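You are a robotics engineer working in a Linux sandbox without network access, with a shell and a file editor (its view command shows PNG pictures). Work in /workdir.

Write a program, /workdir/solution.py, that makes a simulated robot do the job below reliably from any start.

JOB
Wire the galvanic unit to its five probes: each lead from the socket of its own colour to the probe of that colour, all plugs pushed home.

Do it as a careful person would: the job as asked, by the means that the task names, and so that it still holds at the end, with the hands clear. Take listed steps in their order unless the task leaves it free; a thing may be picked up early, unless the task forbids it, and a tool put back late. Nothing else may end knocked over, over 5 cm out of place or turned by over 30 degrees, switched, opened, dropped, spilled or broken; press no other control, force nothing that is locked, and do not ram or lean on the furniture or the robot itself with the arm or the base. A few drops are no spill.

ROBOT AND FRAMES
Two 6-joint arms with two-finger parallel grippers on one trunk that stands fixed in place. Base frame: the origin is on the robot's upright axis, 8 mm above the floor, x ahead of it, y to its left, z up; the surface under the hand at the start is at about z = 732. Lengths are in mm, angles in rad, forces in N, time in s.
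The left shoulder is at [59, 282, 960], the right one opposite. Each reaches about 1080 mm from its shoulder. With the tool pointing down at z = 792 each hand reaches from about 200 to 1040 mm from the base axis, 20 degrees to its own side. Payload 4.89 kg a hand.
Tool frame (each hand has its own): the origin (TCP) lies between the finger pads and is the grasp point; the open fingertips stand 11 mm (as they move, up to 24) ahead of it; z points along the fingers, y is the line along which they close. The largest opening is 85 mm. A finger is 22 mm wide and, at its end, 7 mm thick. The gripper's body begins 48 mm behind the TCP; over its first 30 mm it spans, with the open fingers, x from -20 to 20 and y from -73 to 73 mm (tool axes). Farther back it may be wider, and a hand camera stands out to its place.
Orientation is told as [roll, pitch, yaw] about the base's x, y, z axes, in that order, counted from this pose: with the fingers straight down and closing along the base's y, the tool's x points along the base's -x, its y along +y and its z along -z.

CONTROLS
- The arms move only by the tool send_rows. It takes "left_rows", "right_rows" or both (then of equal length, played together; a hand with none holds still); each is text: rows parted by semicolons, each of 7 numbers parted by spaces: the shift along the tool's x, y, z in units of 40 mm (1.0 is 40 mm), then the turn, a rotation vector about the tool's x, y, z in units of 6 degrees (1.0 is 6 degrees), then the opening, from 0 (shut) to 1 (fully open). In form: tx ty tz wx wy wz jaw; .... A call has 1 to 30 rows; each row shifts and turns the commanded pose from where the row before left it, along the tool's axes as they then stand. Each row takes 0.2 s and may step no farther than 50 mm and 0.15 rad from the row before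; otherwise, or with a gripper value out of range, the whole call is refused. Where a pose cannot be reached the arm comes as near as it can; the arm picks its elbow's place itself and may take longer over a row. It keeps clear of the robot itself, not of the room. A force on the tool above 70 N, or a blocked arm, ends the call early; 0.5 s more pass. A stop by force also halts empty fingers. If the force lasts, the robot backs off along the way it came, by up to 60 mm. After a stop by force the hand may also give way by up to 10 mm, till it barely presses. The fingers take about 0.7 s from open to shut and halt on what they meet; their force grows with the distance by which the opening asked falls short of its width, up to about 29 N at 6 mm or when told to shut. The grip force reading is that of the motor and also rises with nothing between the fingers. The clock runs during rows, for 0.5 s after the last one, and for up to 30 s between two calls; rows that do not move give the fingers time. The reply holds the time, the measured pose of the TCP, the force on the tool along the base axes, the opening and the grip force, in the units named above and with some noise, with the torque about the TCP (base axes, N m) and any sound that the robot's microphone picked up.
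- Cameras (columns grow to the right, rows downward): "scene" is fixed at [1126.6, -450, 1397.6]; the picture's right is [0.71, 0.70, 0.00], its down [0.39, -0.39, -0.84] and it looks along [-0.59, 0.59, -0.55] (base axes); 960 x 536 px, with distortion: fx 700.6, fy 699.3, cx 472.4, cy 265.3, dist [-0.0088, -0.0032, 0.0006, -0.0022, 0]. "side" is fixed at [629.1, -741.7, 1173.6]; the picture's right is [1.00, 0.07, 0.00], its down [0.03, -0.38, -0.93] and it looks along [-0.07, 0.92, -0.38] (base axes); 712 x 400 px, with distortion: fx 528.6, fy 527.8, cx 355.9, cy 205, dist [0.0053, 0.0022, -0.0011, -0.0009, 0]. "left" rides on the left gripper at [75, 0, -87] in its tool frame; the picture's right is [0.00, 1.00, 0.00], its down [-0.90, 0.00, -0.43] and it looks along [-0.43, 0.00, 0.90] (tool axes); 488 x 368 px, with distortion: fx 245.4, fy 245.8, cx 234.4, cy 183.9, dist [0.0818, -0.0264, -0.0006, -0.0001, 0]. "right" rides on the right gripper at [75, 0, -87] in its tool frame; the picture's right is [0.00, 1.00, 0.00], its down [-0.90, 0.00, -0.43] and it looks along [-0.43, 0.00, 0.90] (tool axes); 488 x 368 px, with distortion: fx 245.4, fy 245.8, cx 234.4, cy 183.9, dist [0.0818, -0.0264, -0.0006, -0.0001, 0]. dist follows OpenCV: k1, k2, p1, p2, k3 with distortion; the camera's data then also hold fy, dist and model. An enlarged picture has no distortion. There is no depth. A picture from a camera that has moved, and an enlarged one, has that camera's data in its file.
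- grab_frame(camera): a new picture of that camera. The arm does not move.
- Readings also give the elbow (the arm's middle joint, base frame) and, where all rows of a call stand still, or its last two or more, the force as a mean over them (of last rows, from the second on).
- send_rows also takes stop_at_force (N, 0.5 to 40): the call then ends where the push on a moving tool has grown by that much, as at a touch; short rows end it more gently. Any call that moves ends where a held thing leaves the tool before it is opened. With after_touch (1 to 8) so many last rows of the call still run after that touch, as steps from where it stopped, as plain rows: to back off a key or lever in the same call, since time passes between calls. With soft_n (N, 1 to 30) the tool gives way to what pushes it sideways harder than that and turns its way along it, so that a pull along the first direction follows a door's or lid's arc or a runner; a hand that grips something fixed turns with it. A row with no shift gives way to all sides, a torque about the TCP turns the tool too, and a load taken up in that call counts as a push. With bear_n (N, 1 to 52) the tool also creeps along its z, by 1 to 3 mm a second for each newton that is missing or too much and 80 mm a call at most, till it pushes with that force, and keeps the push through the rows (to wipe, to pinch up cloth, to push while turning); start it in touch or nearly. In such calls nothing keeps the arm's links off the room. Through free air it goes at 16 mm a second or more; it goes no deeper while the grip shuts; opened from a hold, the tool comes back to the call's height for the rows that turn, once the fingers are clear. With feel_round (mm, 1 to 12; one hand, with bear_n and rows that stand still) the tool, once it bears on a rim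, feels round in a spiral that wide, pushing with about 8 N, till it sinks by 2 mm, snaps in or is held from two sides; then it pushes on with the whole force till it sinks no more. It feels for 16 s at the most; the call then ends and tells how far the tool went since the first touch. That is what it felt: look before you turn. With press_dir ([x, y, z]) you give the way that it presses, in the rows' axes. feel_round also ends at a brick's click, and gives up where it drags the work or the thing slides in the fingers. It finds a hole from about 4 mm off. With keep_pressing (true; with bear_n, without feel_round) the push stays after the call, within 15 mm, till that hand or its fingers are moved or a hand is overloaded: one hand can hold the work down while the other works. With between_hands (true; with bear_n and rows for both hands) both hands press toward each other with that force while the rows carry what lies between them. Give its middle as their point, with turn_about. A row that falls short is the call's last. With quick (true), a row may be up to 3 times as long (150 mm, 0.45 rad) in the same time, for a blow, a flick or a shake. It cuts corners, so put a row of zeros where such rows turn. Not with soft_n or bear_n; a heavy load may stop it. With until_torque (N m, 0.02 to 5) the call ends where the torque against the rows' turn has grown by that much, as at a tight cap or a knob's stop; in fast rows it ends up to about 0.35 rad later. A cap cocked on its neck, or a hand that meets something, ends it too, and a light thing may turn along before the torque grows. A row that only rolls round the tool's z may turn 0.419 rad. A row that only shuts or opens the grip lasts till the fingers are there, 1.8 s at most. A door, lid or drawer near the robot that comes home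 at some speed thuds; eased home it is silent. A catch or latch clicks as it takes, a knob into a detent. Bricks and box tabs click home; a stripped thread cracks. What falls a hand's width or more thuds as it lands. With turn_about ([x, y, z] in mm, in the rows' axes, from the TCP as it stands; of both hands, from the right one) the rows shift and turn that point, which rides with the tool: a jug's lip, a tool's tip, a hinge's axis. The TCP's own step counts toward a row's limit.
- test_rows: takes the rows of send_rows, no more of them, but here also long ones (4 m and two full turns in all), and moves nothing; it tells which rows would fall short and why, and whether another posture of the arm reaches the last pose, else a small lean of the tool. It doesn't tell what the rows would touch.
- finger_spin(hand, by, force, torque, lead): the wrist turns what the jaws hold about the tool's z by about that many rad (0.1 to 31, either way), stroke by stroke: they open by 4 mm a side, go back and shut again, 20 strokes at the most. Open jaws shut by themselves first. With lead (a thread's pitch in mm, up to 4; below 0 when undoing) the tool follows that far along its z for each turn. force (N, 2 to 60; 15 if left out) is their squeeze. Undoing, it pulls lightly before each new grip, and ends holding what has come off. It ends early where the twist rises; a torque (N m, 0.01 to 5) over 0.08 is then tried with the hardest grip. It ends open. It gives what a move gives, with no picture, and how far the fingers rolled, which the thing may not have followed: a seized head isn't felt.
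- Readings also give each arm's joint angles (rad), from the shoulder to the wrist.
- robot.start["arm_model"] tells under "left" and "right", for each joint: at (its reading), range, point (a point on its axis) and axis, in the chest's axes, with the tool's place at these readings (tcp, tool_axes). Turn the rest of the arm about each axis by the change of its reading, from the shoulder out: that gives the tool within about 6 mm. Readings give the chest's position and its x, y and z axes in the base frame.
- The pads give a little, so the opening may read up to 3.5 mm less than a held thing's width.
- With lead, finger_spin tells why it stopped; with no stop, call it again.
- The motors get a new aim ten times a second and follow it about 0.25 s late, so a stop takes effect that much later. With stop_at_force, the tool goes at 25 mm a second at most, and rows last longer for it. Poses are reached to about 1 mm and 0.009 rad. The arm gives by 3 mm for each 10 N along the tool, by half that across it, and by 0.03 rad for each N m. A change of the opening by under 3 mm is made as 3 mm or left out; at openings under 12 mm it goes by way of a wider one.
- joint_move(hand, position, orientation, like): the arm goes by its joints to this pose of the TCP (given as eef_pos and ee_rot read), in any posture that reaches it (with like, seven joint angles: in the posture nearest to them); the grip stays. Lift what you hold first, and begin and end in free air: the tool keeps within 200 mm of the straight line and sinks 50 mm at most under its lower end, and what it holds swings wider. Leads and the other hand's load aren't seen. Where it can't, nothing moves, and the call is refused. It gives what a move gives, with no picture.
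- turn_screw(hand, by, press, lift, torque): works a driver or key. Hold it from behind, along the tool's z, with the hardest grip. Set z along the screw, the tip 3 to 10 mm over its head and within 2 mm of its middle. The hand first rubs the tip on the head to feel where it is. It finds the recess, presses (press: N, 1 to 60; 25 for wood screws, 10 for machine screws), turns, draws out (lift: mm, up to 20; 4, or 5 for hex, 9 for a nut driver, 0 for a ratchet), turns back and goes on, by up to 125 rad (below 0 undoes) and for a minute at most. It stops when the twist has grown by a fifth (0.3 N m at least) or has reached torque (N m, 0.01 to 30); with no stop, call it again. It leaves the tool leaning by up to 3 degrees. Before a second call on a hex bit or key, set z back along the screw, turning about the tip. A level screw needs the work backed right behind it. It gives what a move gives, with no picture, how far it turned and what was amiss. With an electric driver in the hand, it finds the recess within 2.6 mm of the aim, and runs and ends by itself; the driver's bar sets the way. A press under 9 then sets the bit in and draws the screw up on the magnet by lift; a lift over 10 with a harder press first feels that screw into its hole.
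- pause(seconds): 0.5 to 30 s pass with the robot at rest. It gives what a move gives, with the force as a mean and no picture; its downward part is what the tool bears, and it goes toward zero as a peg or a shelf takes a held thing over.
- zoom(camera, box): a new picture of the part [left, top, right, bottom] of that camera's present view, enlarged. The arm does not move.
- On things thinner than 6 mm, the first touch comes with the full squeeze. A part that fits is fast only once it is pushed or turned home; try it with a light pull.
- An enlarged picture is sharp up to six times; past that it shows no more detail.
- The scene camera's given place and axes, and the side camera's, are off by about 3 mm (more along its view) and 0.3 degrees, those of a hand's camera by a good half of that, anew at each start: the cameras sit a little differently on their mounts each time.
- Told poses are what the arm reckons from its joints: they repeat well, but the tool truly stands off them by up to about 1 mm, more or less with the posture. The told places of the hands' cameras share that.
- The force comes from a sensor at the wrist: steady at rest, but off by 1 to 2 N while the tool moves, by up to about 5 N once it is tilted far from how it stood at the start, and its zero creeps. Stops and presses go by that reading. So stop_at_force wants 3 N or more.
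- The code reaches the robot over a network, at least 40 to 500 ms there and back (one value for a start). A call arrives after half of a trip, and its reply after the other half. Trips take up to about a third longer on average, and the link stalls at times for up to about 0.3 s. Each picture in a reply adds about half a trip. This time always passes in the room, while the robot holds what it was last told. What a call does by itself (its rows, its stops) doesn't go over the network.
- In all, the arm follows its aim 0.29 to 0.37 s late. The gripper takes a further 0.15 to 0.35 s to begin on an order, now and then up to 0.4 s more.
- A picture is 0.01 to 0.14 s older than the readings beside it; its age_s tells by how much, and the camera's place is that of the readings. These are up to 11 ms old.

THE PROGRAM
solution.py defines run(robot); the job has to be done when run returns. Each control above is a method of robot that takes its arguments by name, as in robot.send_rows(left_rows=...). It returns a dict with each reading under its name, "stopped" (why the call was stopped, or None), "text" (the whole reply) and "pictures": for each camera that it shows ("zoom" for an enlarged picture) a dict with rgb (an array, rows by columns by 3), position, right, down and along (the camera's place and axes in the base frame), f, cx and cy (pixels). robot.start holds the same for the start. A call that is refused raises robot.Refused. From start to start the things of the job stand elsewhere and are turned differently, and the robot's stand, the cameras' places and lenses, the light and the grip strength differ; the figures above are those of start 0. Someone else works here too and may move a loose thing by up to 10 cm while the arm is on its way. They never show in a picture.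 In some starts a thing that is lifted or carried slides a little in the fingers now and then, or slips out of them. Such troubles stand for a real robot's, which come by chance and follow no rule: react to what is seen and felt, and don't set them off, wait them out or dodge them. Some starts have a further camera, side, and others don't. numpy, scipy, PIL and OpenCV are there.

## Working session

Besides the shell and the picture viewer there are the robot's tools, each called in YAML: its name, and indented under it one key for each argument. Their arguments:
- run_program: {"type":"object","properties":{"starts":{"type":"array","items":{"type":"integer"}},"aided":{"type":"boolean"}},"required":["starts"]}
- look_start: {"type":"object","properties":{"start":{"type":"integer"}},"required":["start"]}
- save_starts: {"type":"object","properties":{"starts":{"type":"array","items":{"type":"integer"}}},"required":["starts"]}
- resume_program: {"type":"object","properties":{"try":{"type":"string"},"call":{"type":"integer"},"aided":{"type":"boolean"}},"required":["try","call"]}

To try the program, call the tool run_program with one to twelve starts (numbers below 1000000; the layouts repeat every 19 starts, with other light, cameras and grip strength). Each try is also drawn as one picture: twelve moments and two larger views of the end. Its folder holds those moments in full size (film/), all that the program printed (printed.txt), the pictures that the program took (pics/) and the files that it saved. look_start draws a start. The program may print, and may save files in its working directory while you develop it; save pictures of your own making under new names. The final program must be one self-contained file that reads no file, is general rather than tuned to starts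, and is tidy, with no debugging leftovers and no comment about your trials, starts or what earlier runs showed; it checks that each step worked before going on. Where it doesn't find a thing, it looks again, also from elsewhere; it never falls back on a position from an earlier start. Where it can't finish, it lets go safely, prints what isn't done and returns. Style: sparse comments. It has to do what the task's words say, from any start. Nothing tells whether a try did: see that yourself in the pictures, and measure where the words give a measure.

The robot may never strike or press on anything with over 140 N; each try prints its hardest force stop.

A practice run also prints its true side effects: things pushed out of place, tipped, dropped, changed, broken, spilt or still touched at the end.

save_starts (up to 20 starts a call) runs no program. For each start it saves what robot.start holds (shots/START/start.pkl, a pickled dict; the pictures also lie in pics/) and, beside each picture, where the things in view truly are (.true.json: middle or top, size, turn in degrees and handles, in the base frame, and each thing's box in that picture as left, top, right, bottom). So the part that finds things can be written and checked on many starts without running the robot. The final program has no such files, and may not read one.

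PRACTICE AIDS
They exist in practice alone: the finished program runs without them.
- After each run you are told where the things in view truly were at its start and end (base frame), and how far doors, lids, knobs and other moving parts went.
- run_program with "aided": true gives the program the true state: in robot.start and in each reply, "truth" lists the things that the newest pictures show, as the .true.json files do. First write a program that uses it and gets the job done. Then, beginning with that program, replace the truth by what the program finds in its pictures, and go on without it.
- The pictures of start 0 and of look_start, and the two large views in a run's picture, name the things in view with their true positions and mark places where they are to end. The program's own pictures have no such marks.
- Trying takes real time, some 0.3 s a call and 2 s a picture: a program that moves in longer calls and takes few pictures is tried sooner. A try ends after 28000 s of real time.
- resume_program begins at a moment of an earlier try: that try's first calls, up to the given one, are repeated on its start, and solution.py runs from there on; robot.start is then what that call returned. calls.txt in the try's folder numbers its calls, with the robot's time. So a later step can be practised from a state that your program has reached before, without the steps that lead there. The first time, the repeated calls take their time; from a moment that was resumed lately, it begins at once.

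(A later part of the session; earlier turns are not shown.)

run_program:
  starts: [116,127,128,129,130,131,132,133,134,135,136,137]

```text
start 116: the program ran to its end; ended at 912 s after 450 calls; force stops 0; side effects: none; picture: runs/022_start116/film.png
truly, at the start (base frame, mm): yellow lead middle [833.0, -20.0, 761.0]; yellow plug middle [670.0, -202.0, 765.0], turned -43.0 degrees; yellow plug middle [996.0, 161.0, 765.0], turned 139.0 degrees; black lead middle [755.0, -58.0, 761.0]; black plug middle [593.0, -240.0, 765.0], turned 161.0 degrees; black plug middle [919.0, 123.0, 765.0], turned -49.0 degrees; red lead middle [784.0, 24.0, 761.0]; red plug middle [623.0, -160.0, 765.0], turned 139.0 degrees; red plug middle [948.0, 204.0, 765.0], turned -43.0 degrees; blue lead middle [706.0, -14.0, 761.0]; blue plug middle [543.0, -196.0, 765.0], turned -43.0 degrees; blue plug middle [869.0, 167.0, 765.0], turned 139.0 degrees; green lead middle [735.0, 68.0, 761.0]; green plug middle [573.0, -115.0, 765.0], turned 161.0 degrees; green plug middle [899.0, 248.0, 765.0], turned -49.0 degrees; galvanic unit middle [524.0, 2.0, 810.0], turned 48.0 degrees
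truly, at the end (base frame, mm): yellow lead middle [723.0, 26.0, 791.0]; yellow plug middle [541.0, -75.0, 799.0], turned -135.0 degrees; yellow plug middle [803.0, 217.0, 799.0], turned 47.0 degrees; black lead middle [790.0, 22.0, 775.0]; black plug middle [633.0, 28.0, 799.0], turned 49.0 degrees; black plug middle [772.0, 183.0, 799.0], turned 47.0 degrees; red lead middle [692.0, -40.0, 775.0]; red plug middle [510.0, -109.0, 799.0], turned 52.0 degrees; red plug middle [741.0, 149.0, 799.0], turned 47.0 degrees; blue lead middle [778.0, 59.0, 775.0]; blue plug middle [603.0, -6.0, 799.0], turned 50.0 degrees; blue plug middle [834.0, 251.0, 799.0], turned 46.0 degrees; green lead middle [744.0, -4.0, 777.0]; green plug middle [572.0, -41.0, 799.0], turned -133.0 degrees; green plug middle [711.0, 115.0, 799.0], turned 48.0 degrees; galvanic unit middle [524.0, 3.0, 810.0], turned 48.0 degrees
All plugs are home.

start 127: the program ran to its end; ended at 786 s after 444 calls; force stops 1, the hardest at 74 N; side effects: none; picture: runs/022_start127/film.png
truly, at the start (base frame, mm): yellow lead middle [823.0, -8.0, 759.0]; yellow plug middle [670.0, -198.0, 763.0], turned -40.0 degrees; yellow plug middle [977.0, 181.0, 763.0], turned 142.0 degrees; black lead middle [747.0, -49.0, 759.0]; black plug middle [595.0, -240.0, 763.0], turned 164.0 degrees; black plug middle [902.0, 139.0, 763.0], turned -46.0 degrees; red lead middle [772.0, 33.0, 759.0]; red plug middle [621.0, -158.0, 763.0], turned 142.0 degrees; red plug middle [927.0, 222.0, 763.0], turned -40.0 degrees; blue lead middle [696.0, -8.0, 759.0]; blue plug middle [543.0, -198.0, 763.0], turned -40.0 degrees; blue plug middle [850.0, 181.0, 763.0], turned 142.0 degrees;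 green lead middle [721.0, 75.0, 759.0]; green plug middle [569.0, -116.0, 763.0], turned 164.0 degrees; green plug middle [876.0, 264.0, 763.0], turned -46.0 degrees; galvanic unit middle [513.0, -2.0, 808.0], turned 51.0 degrees
truly, at the end (base frame, mm): yellow lead middle [712.0, 32.0, 786.0]; yellow plug middle [535.0, -77.0, 797.0], turned -130.0 degrees; yellow plug middle [782.0, 227.0, 797.0], turned 50.0 degrees; black lead middle [779.0, 32.0, 775.0]; black plug middle [622.0, 30.0, 796.0], turned 53.0 degrees; black plug middle [753.0, 192.0, 797.0], turned 48.0 degrees; red lead middle [684.0, -35.0, 773.0]; red plug middle [506.0, -113.0, 796.0], turned 56.0 degrees; red plug middle [724.0, 156.0, 796.0], turned 50.0 degrees; blue lead middle [765.0, 69.0, 772.0]; blue plug middle [593.0, -6.0, 796.0], turned 53.0 degrees; blue plug middle [810.0, 263.0, 796.0], turned 49.0 degrees; green lead middle [734.0, 5.0, 773.0]; green plug middle [564.0, -42.0, 796.0], turned -131.0 degrees; green plug middle [695.0, 120.0, 796.0], turned 50.0 degrees; probe holder middle [701.0, 233.0, 784.0], turned 51.0 degrees
All plugs are home.

start 128: the program ran to its end; ended at 842 s after 449 calls; force stops 0; side effects: none; picture: runs/022_start128/film.png
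truly, at the start (base frame, mm): yellow lead middle [682.0, 492.0, 746.0]; yellow plug middle [669.0, 248.0, 750.0], turned -4.0 degrees; yellow plug middle [697.0, 735.0, 750.0], turned 177.0 degrees; black lead middle [645.0, 414.0, 746.0]; black plug middle [632.0, 170.0, 750.0], turned -160.0 degrees; black plug middle [661.0, 657.0, 750.0], turned -10.0 degrees; red lead middle [617.0, 496.0, 746.0]; red plug middle [605.0, 252.0, 750.0], turned 177.0 degrees; red plug middle [633.0, 739.0, 750.0], turned -4.0 degrees; blue lead middle [579.0, 418.0, 746.0]; blue plug middle [565.0, 174.0, 750.0], turned -4.0 degrees; blue plug middle [594.0, 661.0, 750.0], turned 177.0 degrees; green lead middle [550.0, 500.0, 746.0]; green plug middle [538.0, 256.0, 750.0], turned -160.0 degrees; green plug middle [566.0, 743.0, 750.0], turned -10.0 degrees; galvanic unit middle [427.0, 317.0, 795.0], turned 87.0 degrees
truly, at the end (base frame, mm): yellow lead middle [567.0, 461.0, 774.0]; yellow plug middle [488.0, 269.0, 784.0], turned -95.0 degrees; yellow plug middle [511.0, 660.0, 784.0], turned 85.0 degrees; black lead middle [622.0, 499.0, 762.0]; black plug middle [496.0, 406.0, 784.0], turned -146.0 degrees; black plug middle [508.0, 614.0, 784.0], turned -62.0 degrees; red lead middle [583.0, 389.0, 760.0]; red plug middle [485.0, 223.0, 784.0], turned -94.0 degrees; red plug middle [506.0, 568.0, 784.0], turned 85.0 degrees; blue lead middle [588.0, 522.0, 759.0]; blue plug middle [494.0, 360.0, 784.0], turned 98.0 degrees; blue plug middle [513.0, 706.0, 784.0], turned -21.0 degrees; green lead middle [602.0, 451.0, 760.0]; green plug middle [491.0, 314.0, 784.0], turned -96.0 degrees; green plug middle [503.0, 523.0, 784.0], turned 87.0 degrees; galvanic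 unit middle [426.0, 318.0, 795.0], turned 87.0 degrees
All plugs are home.

start 129: the program ran to its end; ended at 844 s after 466 calls; force stops 0; side effects: none; picture: runs/022_start129/film.png
truly, at the start (base frame, mm): yellow lead middle [825.0, -70.0, 764.0]; yellow plug middle [632.0, -218.0, 767.0], turned -53.0 degrees; yellow plug middle [1020.0, 77.0, 767.0], turned 128.0 degrees; black lead middle [742.0, -93.0, 764.0]; black plug middle [549.0, -241.0, 767.0], turned 150.0 degrees; black plug middle [937.0, 54.0, 767.0], turned -60.0 degrees; red lead middle [786.0, -18.0, 764.0]; red plug middle [593.0, -167.0, 767.0], turned 128.0 degrees; red plug middle [981.0, 128.0, 767.0], turned -53.0 degrees; blue lead middle [702.0, -40.0, 764.0]; blue plug middle [508.0, -188.0, 767.0], turned -53.0 degrees; blue plug middle [897.0, 107.0, 767.0], turned 128.0 degrees; green lead middle [746.0, 35.0, 764.0]; green plug middle [552.0, -114.0, 767.0], turned 150.0 degrees; green plug middle [941.0, 181.0, 767.0], turned -60.0 degrees; galvanic unit middle [526.0, 10.0, 813.0], turned 37.0 degrees
truly, at the end (base frame, mm): yellow lead middle [727.0, -5.0, 791.0]; yellow plug middle [529.0, -69.0, 801.0], turned -145.0 degrees; yellow plug middle [841.0, 168.0, 801.0], turned 37.0 degrees; black lead middle [792.0, -21.0, 780.0]; black plug middle [639.0, 15.0, 801.0], turned 38.0 degrees; black plug middle [804.0, 141.0, 801.0], turned 36.0 degrees; red lead middle [683.0, -63.0, 777.0]; red plug middle [492.0, -97.0, 801.0], turned 42.0 degrees; red plug middle [768.0, 113.0, 801.0], turned 36.0 degrees; blue lead middle [787.0, 19.0, 777.0]; blue plug middle [602.0, -13.0, 801.0], turned 42.0 degrees; blue plug middle [878.0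, 196.0, 801.0], turned -131.0 degrees; green lead middle [742.0, -35.0, 778.0]; green plug middle [566.0, -41.0, 801.0], turned -144.0 degrees; green plug middle [731.0, 85.0, 801.0], turned 37.0 degrees; galvanic unit middle [527.0, 10.0, 813.0], turned 37.0 degrees
All plugs are home.

start 130: the program ran to its end; ended at 833 s after 470 calls; force stops 0; side effects: none; picture: runs/022_start130/film.png
truly, at the start (base frame, mm): yellow lead middle [892.0, -29.0, 756.0]; yellow plug middle [740.0, -220.0, 760.0], turned -39.0 degrees; yellow plug middle [1045.0, 161.0, 760.0], turned 142.0 degrees; black lead middle [817.0, -71.0, 756.0]; black plug middle [665.0, -262.0, 760.0], turned 164.0 degrees; black plug middle [970.0, 119.0, 760.0], turned -45.0 degrees; red lead middle [841.0, 12.0, 756.0]; red plug middle [690.0, -180.0, 760.0], turned 142.0 degrees; red plug middle [995.0, 201.0, 760.0], turned -39.0 degrees; blue lead middle [765.0, -29.0, 756.0]; blue plug middle [613.0, -220.0, 760.0], turned -39.0 degrees; blue plug middle [918.0, 161.0, 760.0], turned 142.0 degrees; green lead middle [789.0, 54.0, 756.0]; green plug middle [638.0, -138.0, 760.0], turned 164.0 degrees; green plug middle [943.0, 243.0, 760.0], turned -45.0 degrees; probe holder middle [769.0, 211.0, 781.0], turned 51.0 degrees
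truly, at the end (base frame, mm): yellow lead middle [780.0, 11.0, 784.0]; yellow plug middle [605.0, -100.0, 794.0], turned -129.0 degrees; yellow plug middle [849.0, 207.0, 794.0], turned 51.0 degrees; black lead middle [848.0, 12.0, 772.0]; black plug middle [691.0, 8.0, 794.0], turned 52.0 degrees; black plug middle [821.0, 171.0, 794.0], turned 50.0 degrees; red lead middle [753.0, -56.0, 770.0]; red plug middle [576.0, -136.0, 794.0], turned 57.0 degrees; red plug middle [792.0, 135.0, 794.0], turned 50.0 degrees; blue lead middle [832.0, 48.0, 769.0]; blue plug middle [662.0, -28.0, 794.0], turned 54.0 degrees; blue plug middle [878.0, 242.0, 794.0], turned 40.0 degrees; green lead middle [803.0, -16.0, 770.0]; green plug middle [633.0, -64.0, 794.0], turned -130.0 degrees; green plug middle [763.0, 99.0, 794.0], turned 51.0 degrees; galvanic unit middle [583.0, -23.0, 805.0], turned 51.0 degrees
All plugs are home.

start 131: the program ran to its end; ended at 765 s after 433 calls; force stops 0; side effects: none; picture: runs/022_start131/film.png
truly, at the start (base frame, mm): yellow lead middle [853.0, 90.0, 759.0]; yellow plug middle [709.0, -106.0, 763.0], turned -37.0 degrees; yellow plug middle [999.0, 286.0, 763.0], turned 144.0 degrees; black lead middle [779.0, 46.0, 759.0]; black plug middle [635.0, -151.0, 763.0], turned 167.0 degrees; black plug middle [926.0, 241.0, 763.0], turned -43.0 degrees; red lead middle [800.0, 129.0, 759.0]; red plug middle [657.0, -68.0, 763.0], turned 144.0 degrees; red plug middle [948.0, 324.0, 763.0], turned -37.0 degrees; blue lead middle [726.0, 85.0, 759.0]; blue plug middle [581.0, -112.0, 763.0], turned -37.0 degrees; blue plug middle [872.0, 281.0, 763.0], turned 144.0 degrees; green lead middle [747.0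, 169.0, 759.0]; green plug middle [603.0, -28.0, 763.0], turned 167.0 degrees; green plug middle [894.0, 364.0, 763.0], turned -43.0 degrees; probe holder middle [721.0, 325.0, 784.0], turned 53.0 degrees
truly, at the end (base frame, mm): yellow lead middle [740.0, 125.0, 787.0]; yellow plug middle [568.0, 9.0, 797.0], turned -128.0 degrees; yellow plug middle [802.0, 324.0, 797.0], turned 53.0 degrees; black lead middle [807.0, 128.0, 775.0]; black plug middle [650.0, 120.0, 797.0], turned 54.0 degrees; black plug middle [774.0, 287.0, 797.0], turned 53.0 degrees; red lead middle [715.0, 57.0, 773.0]; red plug middle [541.0, -28.0, 797.0], turned 57.0 degrees; red plug middle [747.0, 250.0, 797.0], turned 53.0 degrees; blue lead middle [791.0, 165.0, 772.0]; blue plug middle [623.0, 83.0, 797.0], turned 56.0 degrees; blue plug middle [829.0, 361.0, 797.0], turned 49.0 degrees; green lead middle [764.0, 99.0, 774.0]; green plug middle [596.0, 46.0, 797.0], turned -129.0 degrees; green plug middle [719.0, 213.0, 797.0], turned 53.0 degrees; galvanic unit middle [544.0, 84.0, 808.0], turned 53.0 degrees
All plugs are home.

start 132: the program ran to its end; ended at 775 s after 451 calls; force stops 0; side effects: none; picture: runs/022_start132/film.png
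truly, at the start (base frame, mm): yellow lead middle [832.0, 50.0, 763.0]; yellow plug middle [671.0, -133.0, 766.0], turned -42.0 degrees; yellow plug middle [994.0, 233.0, 766.0], turned 139.0 degrees; black lead middle [755.0, 12.0, 763.0]; black plug middle [594.0, -172.0, 766.0], turned 162.0 degrees; black plug middle [917.0, 194.0, 766.0], turned -48.0 degrees; red lead middle [783.0, 94.0, 763.0]; red plug middle [623.0, -91.0, 766.0], turned 139.0 degrees; red plug middle [946.0, 275.0, 766.0], turned -42.0 degrees; blue lead middle [705.0, 56.0, 763.0]; blue plug middle [544.0, -127.0, 766.0], turned -42.0 degrees; blue plug middle [867.0, 238.0, 766.0], turned 139.0 degrees; green lead middle [733.0, 138.0, 763.0]; green plug middle [573.0, -46.0, 766.0], turned 162.0 degrees; green plug middle [896.0, 319.0, 766.0], turned -48.0 degrees; probe holder middle [720.0, 296.0, 787.0], turned 49.0 degrees
truly, at the end (base frame, mm): yellow lead middle [722.0, 95.0, 792.0]; yellow plug middle [541.0, -6.0, 800.0], turned -133.0 degrees; yellow plug middle [801.0, 288.0, 800.0], turned 48.0 degrees; black lead middle [789.0, 93.0, 776.0]; black plug middle [633.0, 97.0, 800.0], turned 51.0 degrees; black plug middle [770.0, 253.0, 800.0], turned 44.0 degrees; red lead middle [692.0, 30.0, 777.0]; red plug middle [511.0, -41.0, 800.0], turned 55.0 degrees; red plug middle [740.0, 219.0, 800.0], turned 47.0 degrees; blue lead middle [777.0, 130.0, 776.0]; blue plug middle [602.0, 63.0, 800.0], turned 51.0 degrees; blue plug middle [831.0, 322.0, 800.0], turned 44.0 degrees; green lead middle [744.0, 66.0, 778.0]; green plug middle [572.0, 28.0, 800.0], turned -134.0 degrees; green plug middle [709.0, 184.0, 800.0], turned 48.0 degrees; galvanic unit middle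 [523.0, 71.0, 812.0], turned 49.0 degrees
All plugs are home.

start 133: the program ran to its end; ended at 708 s after 442 calls; force stops 0; side effects: none; picture: runs/022_start133/film.png
truly, at the start (base frame, mm): yellow lead middle [799.0, -3.0, 750.0]; yellow plug middle [624.0, -173.0, 754.0], turned -47.0 degrees; yellow plug middle [976.0, 166.0, 754.0], turned 134.0 degrees; black lead middle [719.0, -35.0, 750.0]; black plug middle [544.0, -205.0, 754.0], turned 157.0 degrees; black plug middle [896.0, 133.0, 754.0], turned -53.0 degrees; red lead middle [754.0, 44.0, 750.0]; red plug middle [580.0, -126.0, 754.0], turned 135.0 degrees; red plug middle [931.0, 212.0, 754.0], turned -47.0 degrees; blue lead middle [673.0, 13.0, 750.0]; blue plug middle [498.0, -157.0, 754.0], turned -47.0 degrees; blue plug middle [849.0, 182.0, 754.0], turned 134.0 degrees; green lead middle [708.0, 92.0, 750.0]; green plug middle [533.0, -78.0, 754.0], turned 157.0 degrees; green plug middle [885.0, 260.0, 754.0], turned -53.0 degrees; probe holder middle [708.0, 251.0, 775.0], turned 44.0 degrees
truly, at the end (base frame, mm): yellow lead middle [694.0, 50.0, 778.0]; yellow plug middle [505.0, -36.0, 788.0], turned -138.0 degrees; yellow plug middle [787.0, 236.0, 788.0], turned 43.0 degrees; black lead middle [760.0, 42.0, 766.0]; black plug middle [604.0, 60.0, 788.0], turned 45.0 degrees; black plug middle [754.0, 204.0, 788.0], turned 43.0 degrees; red lead middle [658.0, -13.0, 764.0]; red plug middle [472.0, -68.0, 788.0], turned 47.0 degrees; red plug middle [721.0, 172.0, 788.0], turned 43.0 degrees; blue lead middle [751.0, 81.0, 764.0]; blue plug middle [571.0, 28.0, 788.0], turned 46.0 degrees; blue plug middle [820.0, 268.0, 788.0],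 turned 42.0 degrees; green lead middle [712.0, 21.0, 765.0]; green plug middle [538.0, -4.0, 788.0], turned -140.0 degrees; green plug middle [688.0, 140.0, 788.0], turned 44.0 degrees; galvanic unit middle [493.0, 42.0, 799.0], turned 44.0 degrees
All plugs are home.

start 134: the program ran to its end; ended at 814 s after 494 calls; force stops 0; side effects: none; picture: runs/022_start134/film.png
truly, at the start (base frame, mm): yellow lead middle [822.0, -38.0, 761.0]; yellow plug middle [652.0, -213.0, 765.0], turned -45.0 degrees; yellow plug middle [993.0, 136.0, 765.0], turned 136.0 degrees; black lead middle [743.0, -72.0, 761.0]; black plug middle [573.0, -248.0, 765.0], turned 159.0 degrees; black plug middle [914.0, 101.0, 765.0], turned -51.0 degrees; red lead middle [775.0, 8.0, 761.0]; red plug middle [606.0, -168.0, 765.0], turned 136.0 degrees; red plug middle [947.0, 181.0, 765.0], turned -45.0 degrees; blue lead middle [695.0, -26.0, 761.0]; blue plug middle [525.0, -201.0, 765.0], turned -45.0 degrees; blue plug middle [866.0, 148.0, 765.0], turned 136.0 degrees; green lead middle [728.0, 54.0, 761.0]; green plug middle [558.0, -121.0, 765.0], turned 159.0 degrees; green plug middle [900.0, 227.0, 765.0], turned -51.0 degrees; galvanic unit middle [514.0, -3.0, 811.0], turned 46.0 degrees
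truly, at the end (base frame, mm): yellow lead middle [715.0, 13.0, 789.0]; yellow plug middle [528.0, -79.0, 799.0], turned -138.0 degrees; yellow plug middle [802.0, 201.0, 799.0], turned 46.0 degrees; black lead middle [781.0, 6.0, 778.0]; black plug middle [625.0, 19.0, 799.0], turned 46.0 degrees; black plug middle [770.0, 168.0, 799.0], turned 45.0 degrees; red lead middle [681.0, -51.0, 775.0]; red plug middle [496.0, -112.0, 799.0], turned 49.0 degrees; red plug middle [738.0, 135.0, 799.0], turned 45.0 degrees; blue lead middle [770.0, 44.0, 775.0]; blue plug middle [593.0, -14.0, 799.0], turned 47.0 degrees; blue plug middle [835.0, 234.0, 799.0], turned 44.0 degrees; green lead middle [734.0, -18.0, 776.0]; green plug middle [561.0, -47.0, 799.0], turned -136.0 degrees; green plug middle [706.0, 102.0, 799.0], turned 45.0 degrees; galvanic unit middle [514.0, -2.0, 811.0], turned 46.0 degrees
All plugs are home.

start 135: the program ran to its end; ended at 958 s after 522 calls; force stops 0; side effects: none; picture: runs/022_start135/film.png
truly, at the start (base frame, mm): yellow lead middle [807.0, 136.0, 758.0]; yellow plug middle [989.0, -27.0, 762.0], turned 47.0 degrees; yellow plug middle [626.0, 299.0, 762.0], turned -131.0 degrees; black lead middle [845.0, 58.0, 758.0]; black plug middle [1027.0, -104.0, 762.0], turned -109.0 degrees; black plug middle [664.0, 222.0, 762.0], turned 41.0 degrees; red lead middle [763.0, 87.0, 758.0]; red plug middle [946.0, -75.0, 762.0], turned -131.0 degrees; red plug middle [583.0, 251.0, 762.0], turned 47.0 degrees; blue lead middle [801.0, 9.0, 758.0]; blue plug middle [983.0, -154.0, 762.0], turned 47.0 degrees; blue plug middle [620.0, 172.0, 762.0], turned -131.0 degrees; green lead middle [719.0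, 38.0, 758.0]; green plug middle [902.0, -124.0, 762.0], turned -109.0 degrees; green plug middle [539.0, 202.0, 762.0], turned 41.0 degrees; probe holder middle [561.0, 26.0, 783.0], turned 138.0 degrees
truly, at the end (base frame, mm): yellow lead middle [765.0, 27.0, 789.0]; yellow plug middle [862.0, -158.0, 796.0], turned 138.0 degrees; yellow plug middle [571.0, 105.0, 796.0], turned 138.0 degrees; black lead middle [763.0, 94.0, 772.0]; black plug middle [760.0, -65.0, 796.0], turned 139.0 degrees; black plug middle [605.0, 75.0, 796.0], turned -37.0 degrees; red lead middle [828.0, -8.0, 772.0]; red plug middle [897.0, -189.0, 796.0], turned -43.0 degrees; red plug middle [640.0, 44.0, 796.0], turned 136.0 degrees; blue lead middle [726.0, 82.0, 771.0]; blue plug middle [794.0, -96.0, 796.0], turned 140.0 degrees; blue plug middle [537.0, 136.0, 796.0], turned 118.0 degrees; green lead middle [790.0, 46.0, 772.0]; green plug middle [829.0, -127.0, 796.0], turned 138.0 degrees; green plug middle [674.0, 13.0, 796.0], turned 136.0 degrees; probe holder middle [561.0, 25.0, 783.0], turned 138.0 degrees
All plugs are home.

start 136: the program ran to its end; ended at 797 s after 462 calls; force stops 0; side effects: none; picture: runs/022_start136/film.png
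truly, at the start (base frame, mm): yellow lead middle [844.0, -53.0, 752.0]; yellow plug middle [673.0, -227.0, 756.0], turned -45.0 degrees; yellow plug middle [1016.0, 120.0, 756.0], turned 136.0 degrees; black lead middle [764.0, -87.0, 752.0]; black plug middle [594.0, -261.0, 756.0], turned 158.0 degrees; black plug middle [937.0, 86.0, 756.0], turned -51.0 degrees; red lead middle [797.0, -7.0, 752.0]; red plug middle [627.0, -182.0, 756.0], turned 136.0 degrees; red plug middle [970.0, 165.0, 756.0], turned -45.0 degrees; blue lead middle [717.0, -40.0, 753.0]; blue plug middle [546.0, -214.0, 756.0], turned -45.0 degrees; blue plug middle [889.0, 133.0, 756.0], turned 136.0 degrees; green lead middle [750.0, 40.0, 752.0]; green plug middle [579.0, -135.0, 756.0], turned 158.0 degrees; green plug middle [922.0, 212.0, 756.0], turned -51.0 degrees; probe holder middle [746.0, 199.0, 777.0], turned 45.0 degrees
truly, at the end (base frame, mm): yellow lead middle [737.0, -3.0, 780.0]; yellow plug middle [550.0, -93.0, 790.0], turned -139.0 degrees; yellow plug middle [825.0, 186.0, 790.0], turned 45.0 degrees; black lead middle [803.0, -9.0, 769.0]; black plug middle [647.0, 5.0, 790.0], turned 46.0 degrees; black plug middle [793.0, 153.0, 790.0], turned 44.0 degrees; red lead middle [703.0, -66.0, 766.0]; red plug middle [518.0, -126.0, 790.0], turned 49.0 degrees; red plug middle [761.0, 120.0, 790.0], turned 44.0 degrees; blue lead middle [793.0, 29.0, 766.0]; blue plug middle [615.0, -28.0, 790.0], turned 47.0 degrees; blue plug middle [858.0, 218.0, 790.0], turned 43.0 degrees; green lead middle [756.0, -29.0, 767.0]; green plug middle [582.0, -61.0, 790.0], turned -137.0 degrees; green plug middle [728.0, 87.0, 790.0], turned 45.0 degrees; galvanic unit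 middle [536.0, -15.0, 802.0], turned 45.0 degrees
All plugs are home.

start 137: the program ran to its end; ended at 780 s after 462 calls; force stops 0; side effects: none; picture: runs/022_start137/film.png
truly, at the start (base frame, mm): yellow lead middle [803.0, 57.0, 763.0]; yellow plug middle [631.0, -116.0, 767.0], turned -46.0 degrees; yellow plug middle [976.0, 230.0, 767.0], turned 136.0 degrees; black lead middle [723.0, 24.0, 763.0]; black plug middle [551.0, -150.0, 767.0], turned 158.0 degrees; black plug middle [896.0, 196.0, 767.0], turned -52.0 degrees; red lead middle [756.0, 104.0, 763.0]; red plug middle [585.0, -70.0, 767.0], turned 136.0 degrees; red plug middle [930.0, 275.0, 767.0], turned -46.0 degrees; blue lead middle [676.0, 71.0, 763.0]; blue plug middle [504.0, -102.0, 767.0], turned -46.0 degrees; blue plug middle [849.0, 243.0, 767.0], turned 136.0 degrees; green lead middle [709.0, 151.0, 763.0]; green plug middle [538.0, -23.0, 767.0], turned 158.0 degrees; green plug middle [883.0, 322.0, 767.0], turned -52.0 degrees; probe holder middle [706.0, 309.0, 788.0], turned 45.0 degrees
truly, at the end (base frame, mm): yellow lead middle [696.0, 109.0, 791.0]; yellow plug middle [509.0, 19.0, 801.0], turned -136.0 degrees; yellow plug middle [786.0, 296.0, 801.0], turned 45.0 degrees; black lead middle [762.0, 101.0, 779.0]; black plug middle [606.0, 116.0, 801.0], turned 47.0 degrees; black plug middle [753.0, 264.0, 801.0], turned 43.0 degrees; red lead middle [661.0, 46.0, 777.0]; red plug middle [476.0, -14.0, 801.0], turned 78.0 degrees; red plug middle [721.0, 231.0, 801.0], turned 44.0 degrees; blue lead middle [752.0, 141.0, 776.0]; blue plug middle [574.0, 84.0, 801.0], turned 48.0 degrees; blue plug middle [818.0, 329.0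, 801.0], turned 41.0 degrees; green lead middle [715.0, 80.0, 777.0]; green plug middle [541.0, 51.0, 801.0], turned -136.0 degrees; green plug middle [688.0, 199.0, 801.0], turned 44.0 degrees; galvanic unit middle [496.0, 97.0, 812.0], turned 45.0 degrees
All plugs are home.
```

```bash
cd /workdir; python3 dev/summ.py runs/022_start*; grep -n -i "stop" runs/022_start127/log.txt | head -40; python3 dev/lint.py
```

```text
022_start116  |24 greUr <d010 t5 s0.41 [ 0.0 -0.2  5.1] dip0> F14 |105 grePl F15 |190 bluPl F11 |273 bluUr <d028 t5 s0.39 [-0.3 -0.6  6.1] dip-0> F12 |348 redUr <d034 t5 s0.40 [ 0.4 -0.2  5.3] dip-0> F22/no B F21 |450 redPl F17 |528 blaPl F19/no B F18 |629 blaUr <d052 t5 s0.38 [-0.2 -0.3  5.6] dip-0> F12 |707 yelUr <d058 t5 s0.35 [-1.4 -0.6  5.2] dip-1> F19/no B F21 |808 yelPl t10 F14 SEAT 0.1 0.1 0.2 0.2 0.1 SEAT 0.2 -0.1 0.1 0.2 0.2
022_start127  |18 greUr F19/no B TEXT(left stopped in row 2 (left hand): the force on th) F18 |103 grePl F10 |177 bluPl F10 |248 bluUr MISS MISS F16 |326 redUr F22/no B F21 |414 redPl F18 |485 blaPl F17 |558 blaUr F9 |625 yelUr F10 |695 yelPl F13 SEAT -0.2 -0.0 0.2 0.4 0.5 SEAT 0.2 0.1 0.1 0.2 0.2
022_start128  |30 greUl <d010 t5 s0.35 [-0.6 -1.3  4.1] dip-1> F10 |97 grePl F16 |176 bluPl F15 |262 bluUl F16 |338 redUl F19/no B F28 |439 redPl F11 |507 blaPl F19/no B F19 |600 blaUl F10 |674 yelUl F18 |751 yelPl F17 SEAT 0.4 0.5 0.4 0.4 0.4 SEAT 0.2 0.2 0.2 0.1 0.2
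022_start129  |22 greUr F10 |88 grePl F18 |168 bluPl F14 |245 bluUr F13 |316 redUr F11 |389 redPl F11 |457 blaPl t15 <d045 t15 s0.34 [ 1.9 -1.2 -4.7] dip0> F15 |534 blaUr F14 |605 yelUr F21/no B F18 |693 yelPl fetch left back 14 tilt 30 by [-10.9 49.5 -0.0] 0.00 |732 yelPl t10 <d067 t10 s0.30 [ 0.5 -1.3 -4.0] dip-5> t4 F17 SEAT 0.3 0.3 0.3 0.3 0.2 SEAT 0.4 0.5 0.7 0.4 0.6
022_start130  |17 greUr F8 |83 grePl F10 |159 bluPl crowd4 F20/no B F18 |249 bluUr F19/no B F18 |336 redUr F12 |409 redPl F19/no B F20 |492 blaPl t10 F15 |564 blaUr F16 |638 yelUr F13 |709 yelPl fetch left back 14 tilt 40 by [24.3 79.3 0.0] 0.00 |752 yelPl F14 SEAT 0.2 0.3 0.3 0.2 0.1 SEAT 0.6 0.4 0.6 0.3 0.4
022_start131  |18 greUr F8 |86 grePl F10 |162 bluPl F16 |237 bluUr F14 |308 redUr F13 |376 redPl F12 |445 blaPl F19/no B F20 |535 blaUr F11 |602 yelUr F14 |671 yelPl F11 SEAT -0.0 0.0 0.0 0.0 -0.0 SEAT 0.2 -0.0 0.1 -0.3 0.2
022_start132  |15 greUr F20/no B F20 |100 grePl F22/no B F26 |191 bluPl F14 |264 bluUr F10 |329 redUr F20/no B F20 |415 redPl F11 |480 blaPl F11 |550 blaUr <d052 t5 s0.30 [ 0.9 -0.6 -3.6] dip-1> F18 |619 yelUr F9 |685 yelPl F14 SEAT 0.2 0.2 0.2 0.2 0.1 SEAT 0.2 -0.1 0.2 -0.2 0.3
022_start133  |17 greUr F19/no B F18 |93 grePl F9 |160 bluPl F10 |225 bluUr F16 |286 redUr F17 |352 redPl F14 |414 blaPl <d046 t5 s0.38 [ 3.8 -1.3 -3.2] dip0> F17 |480 blaUr F20/no B F21 |560 yelUr F18 |625 yelPl F14 SEAT 0.0 0.0 0.0 0.0 -0.0 SEAT -0.4 0.1 -0.3 -0.3 0.0
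022_start134  |16 greUr F16 |81 grePl F19/no B F26 |174 bluPl F20/no B F23 |259 bluUr F20/no B F21 |340 redUr F21/no B F22 |421 redPl F20/no B F22 |500 blaPl F11 |567 blaUr F21/no B F22 |649 yelUr F16 |714 yelPl t10 F19/no B F22 SEAT 0.1 0.2 0.3 0.3 0.3 SEAT 0.1 -0.1 -0.4 -0.2 0.1
022_start135  |20 greUr fetch right back 14 tilt 10 by [ 5.7 -14.6 0.0] 0.00 |55 greUr crowd28 F15 |124 grePl F13 |202 bluPl F14 |279 bluUr F21/no B F22 |366 redUr t10 F21/no B F25(d17.0) |469 redPl F9 |539 blaPl F20/no B F22 |633 blaUr fetch right back 14 tilt 20 by [100.3 67.0 0.0] 30.00 |675 blaUr F17 |746 yelUr fetch left back 14 tilt 30 by [ 33.9 120.5 -0.0] 0.00 |793 yelUr F11 |868 yelPl F10 SEAT 0.1 0.1 0.1 0.1 -0.0 SEAT 0.1 0.1 0.1 0.1 0.1
022_start136  |17 greUr F13 |84 grePl F19/no B F28 |176 bluPl F18 |249 bluUr F9 |314 redUr F8 |383 redPl F12 |448 blaPl t10 F10 |517 blaUr F9 |584 yelUr F19/no B F19 |668 yelPl fetch right back 14 tilt 30 by [ 5.4 50.3 -0.0] 0.00 |712 yelPl F12 SEAT 0.1 0.1 0.1 0.1 0.1 SEAT 0.3 0.2 0.3 0.1 0.3
022_start137  |21 greUr F19/no B F16 |99 grePl F10 |171 bluPl F11 |239 bluUr F9 |303 redUr F18 |371 redPl F19/no B F19 |451 blaPl F19/no B F30 |538 blaUr F19/no B F22 |622 yelUr F17 |690 yelPl F18 SEAT -0.0 0.0 0.1 0.1 0.1 SEAT -0.2 0.0 -0.2 0.1 0.3
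17:  29.4   - r 30 [ 579.4 -105.5  767.5] err [ 0.4  0.3 15.2] F [ 0.0 -0.3  0.2] w 23.10 STOP
27:  52.8   - l 11 [464.8 -22.2 873.7] err [ 0.9 -0.9  9.1] F [-0.4 -0.1  0.4] w 0.00 STOP
59: 103.0   - l 7 [465.5 -22.8 937.7] err [  0.2  -0.4 -54.0] F [ 0.1 -2.0  8.8] w 8.40 STOP
60: 103.0 TEXT left stopped in row 2 (left hand): the force on the tool passed its limit at 74 N (the readings are from after the stop); the commanded pose is now the measured one
70: 124.4   - l 30 [856.9 237.5 767.0] err [ 0.4 -0.4 13.8] F [-0.2  0.1  1.5] w 23.10 STOP
79: 144.8   - r 11 [637.1 157.4 822.8] err [-0.6  0.8  9.8] F [-0.3  0.5  1.8] w 0.00 STOP
109: 194.8   - l 25 [841.9 171.9 764.9] err [ 0.2 -0.7 15.9] F [-1.0 -1.0  0.6] w 23.10 STOP
118: 214.7   - r 11 [750.2 300.0 821.9] err [ 0.4 -1.0 10.2] F [-0.1  0.3  2.1] w 0.00 STOP
147: 259.9   - r 25 [ 621.2 -106.1  764.8] err [-0.0 -0.2 16.1] F [-0.2  0.0  0.6] w 23.10 STOP
156: 281.4   - l 11 [493.8  13.5 873.6] err [-1.1  0.9  9.2] F [-0.2 -0.1  1.0] w 0.00 STOP
194: 338.9   - r 25 [ 630.2 -147.1  764.9] err [ 0.8  0.5 16.4] F [-0.2  0.2  0.2] w 22.80 STOP
204: 362.3   - l 11 [469.5 -23.3 873.6] err [0.7 0.4 9.4] F [ 0.2 -0.9  0.3] w 0.00 STOP
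245: 426.0   - l 25 [851.5 123.5 764.9] err [-0.3 -1.1 15.7] F [ 1.1 -0.9  0.8] w 22.80 STOP
255: 450.0   - r 11 [641.7 155.5 822.1] err [ 0.1 -0.3  8.5] F [-0.6  0.0  1.1] w 0.00 STOP
286: 502.2   - l 25 [892.1 128.5 764.9] err [-0.2 -0.1 15.9] F [ 0.5 -0.7  1.0] w 23.70 STOP
295: 521.9   - r 11 [693.4 226.4 821.9] err [ 0.9 -0.5 10.1] F [-0.3 -0.1  1.5] w 0.00 STOP
326: 569.5   - r 25 [ 624.2 -205.3  764.8] err [ 0.6 -0.2 16.1] F [-0.2 -0.2  0.6] w 23.70 STOP
335: 592.0   - l 11 [522.7  49.3 873.6] err [-0.2  0.2  9.2] F [ 0.6  0.1 -0.1] w 0.00 STOP
364: 638.6   - r 25 [ 680.2 -187.4  764.9] err [ 0.1 -0.3 16.4] F [-0.1  0.1  1.0] w 22.80 STOP
374: 661.0   - l 11 [436.1 -57.5 873.6] err [0.4 0.1 9.2] F [-0.6  0.0  0.7] w 0.00 STOP
405: 714.4   - l 25 [921.4 114.8 764.9] err [-0.1 -0.2 15.9] F [-0.3 -0.4  1.3] w 23.10 STOP
414: 733.8   - r 11 [721.6 264.7 821.9] err [-0.7 -0.5 10.1] F [0.1 0.9 2.5] w 0.00 STOP
unused globals {'run', 'minimize'}
unused members {'spots'}
unknown self. set()
unused in sent {'options'}
long [432, 1047, 1057, 1237, 1389, 1454, 1576, 1577, 1580, 1582, 1592, 1606, 1612]
```

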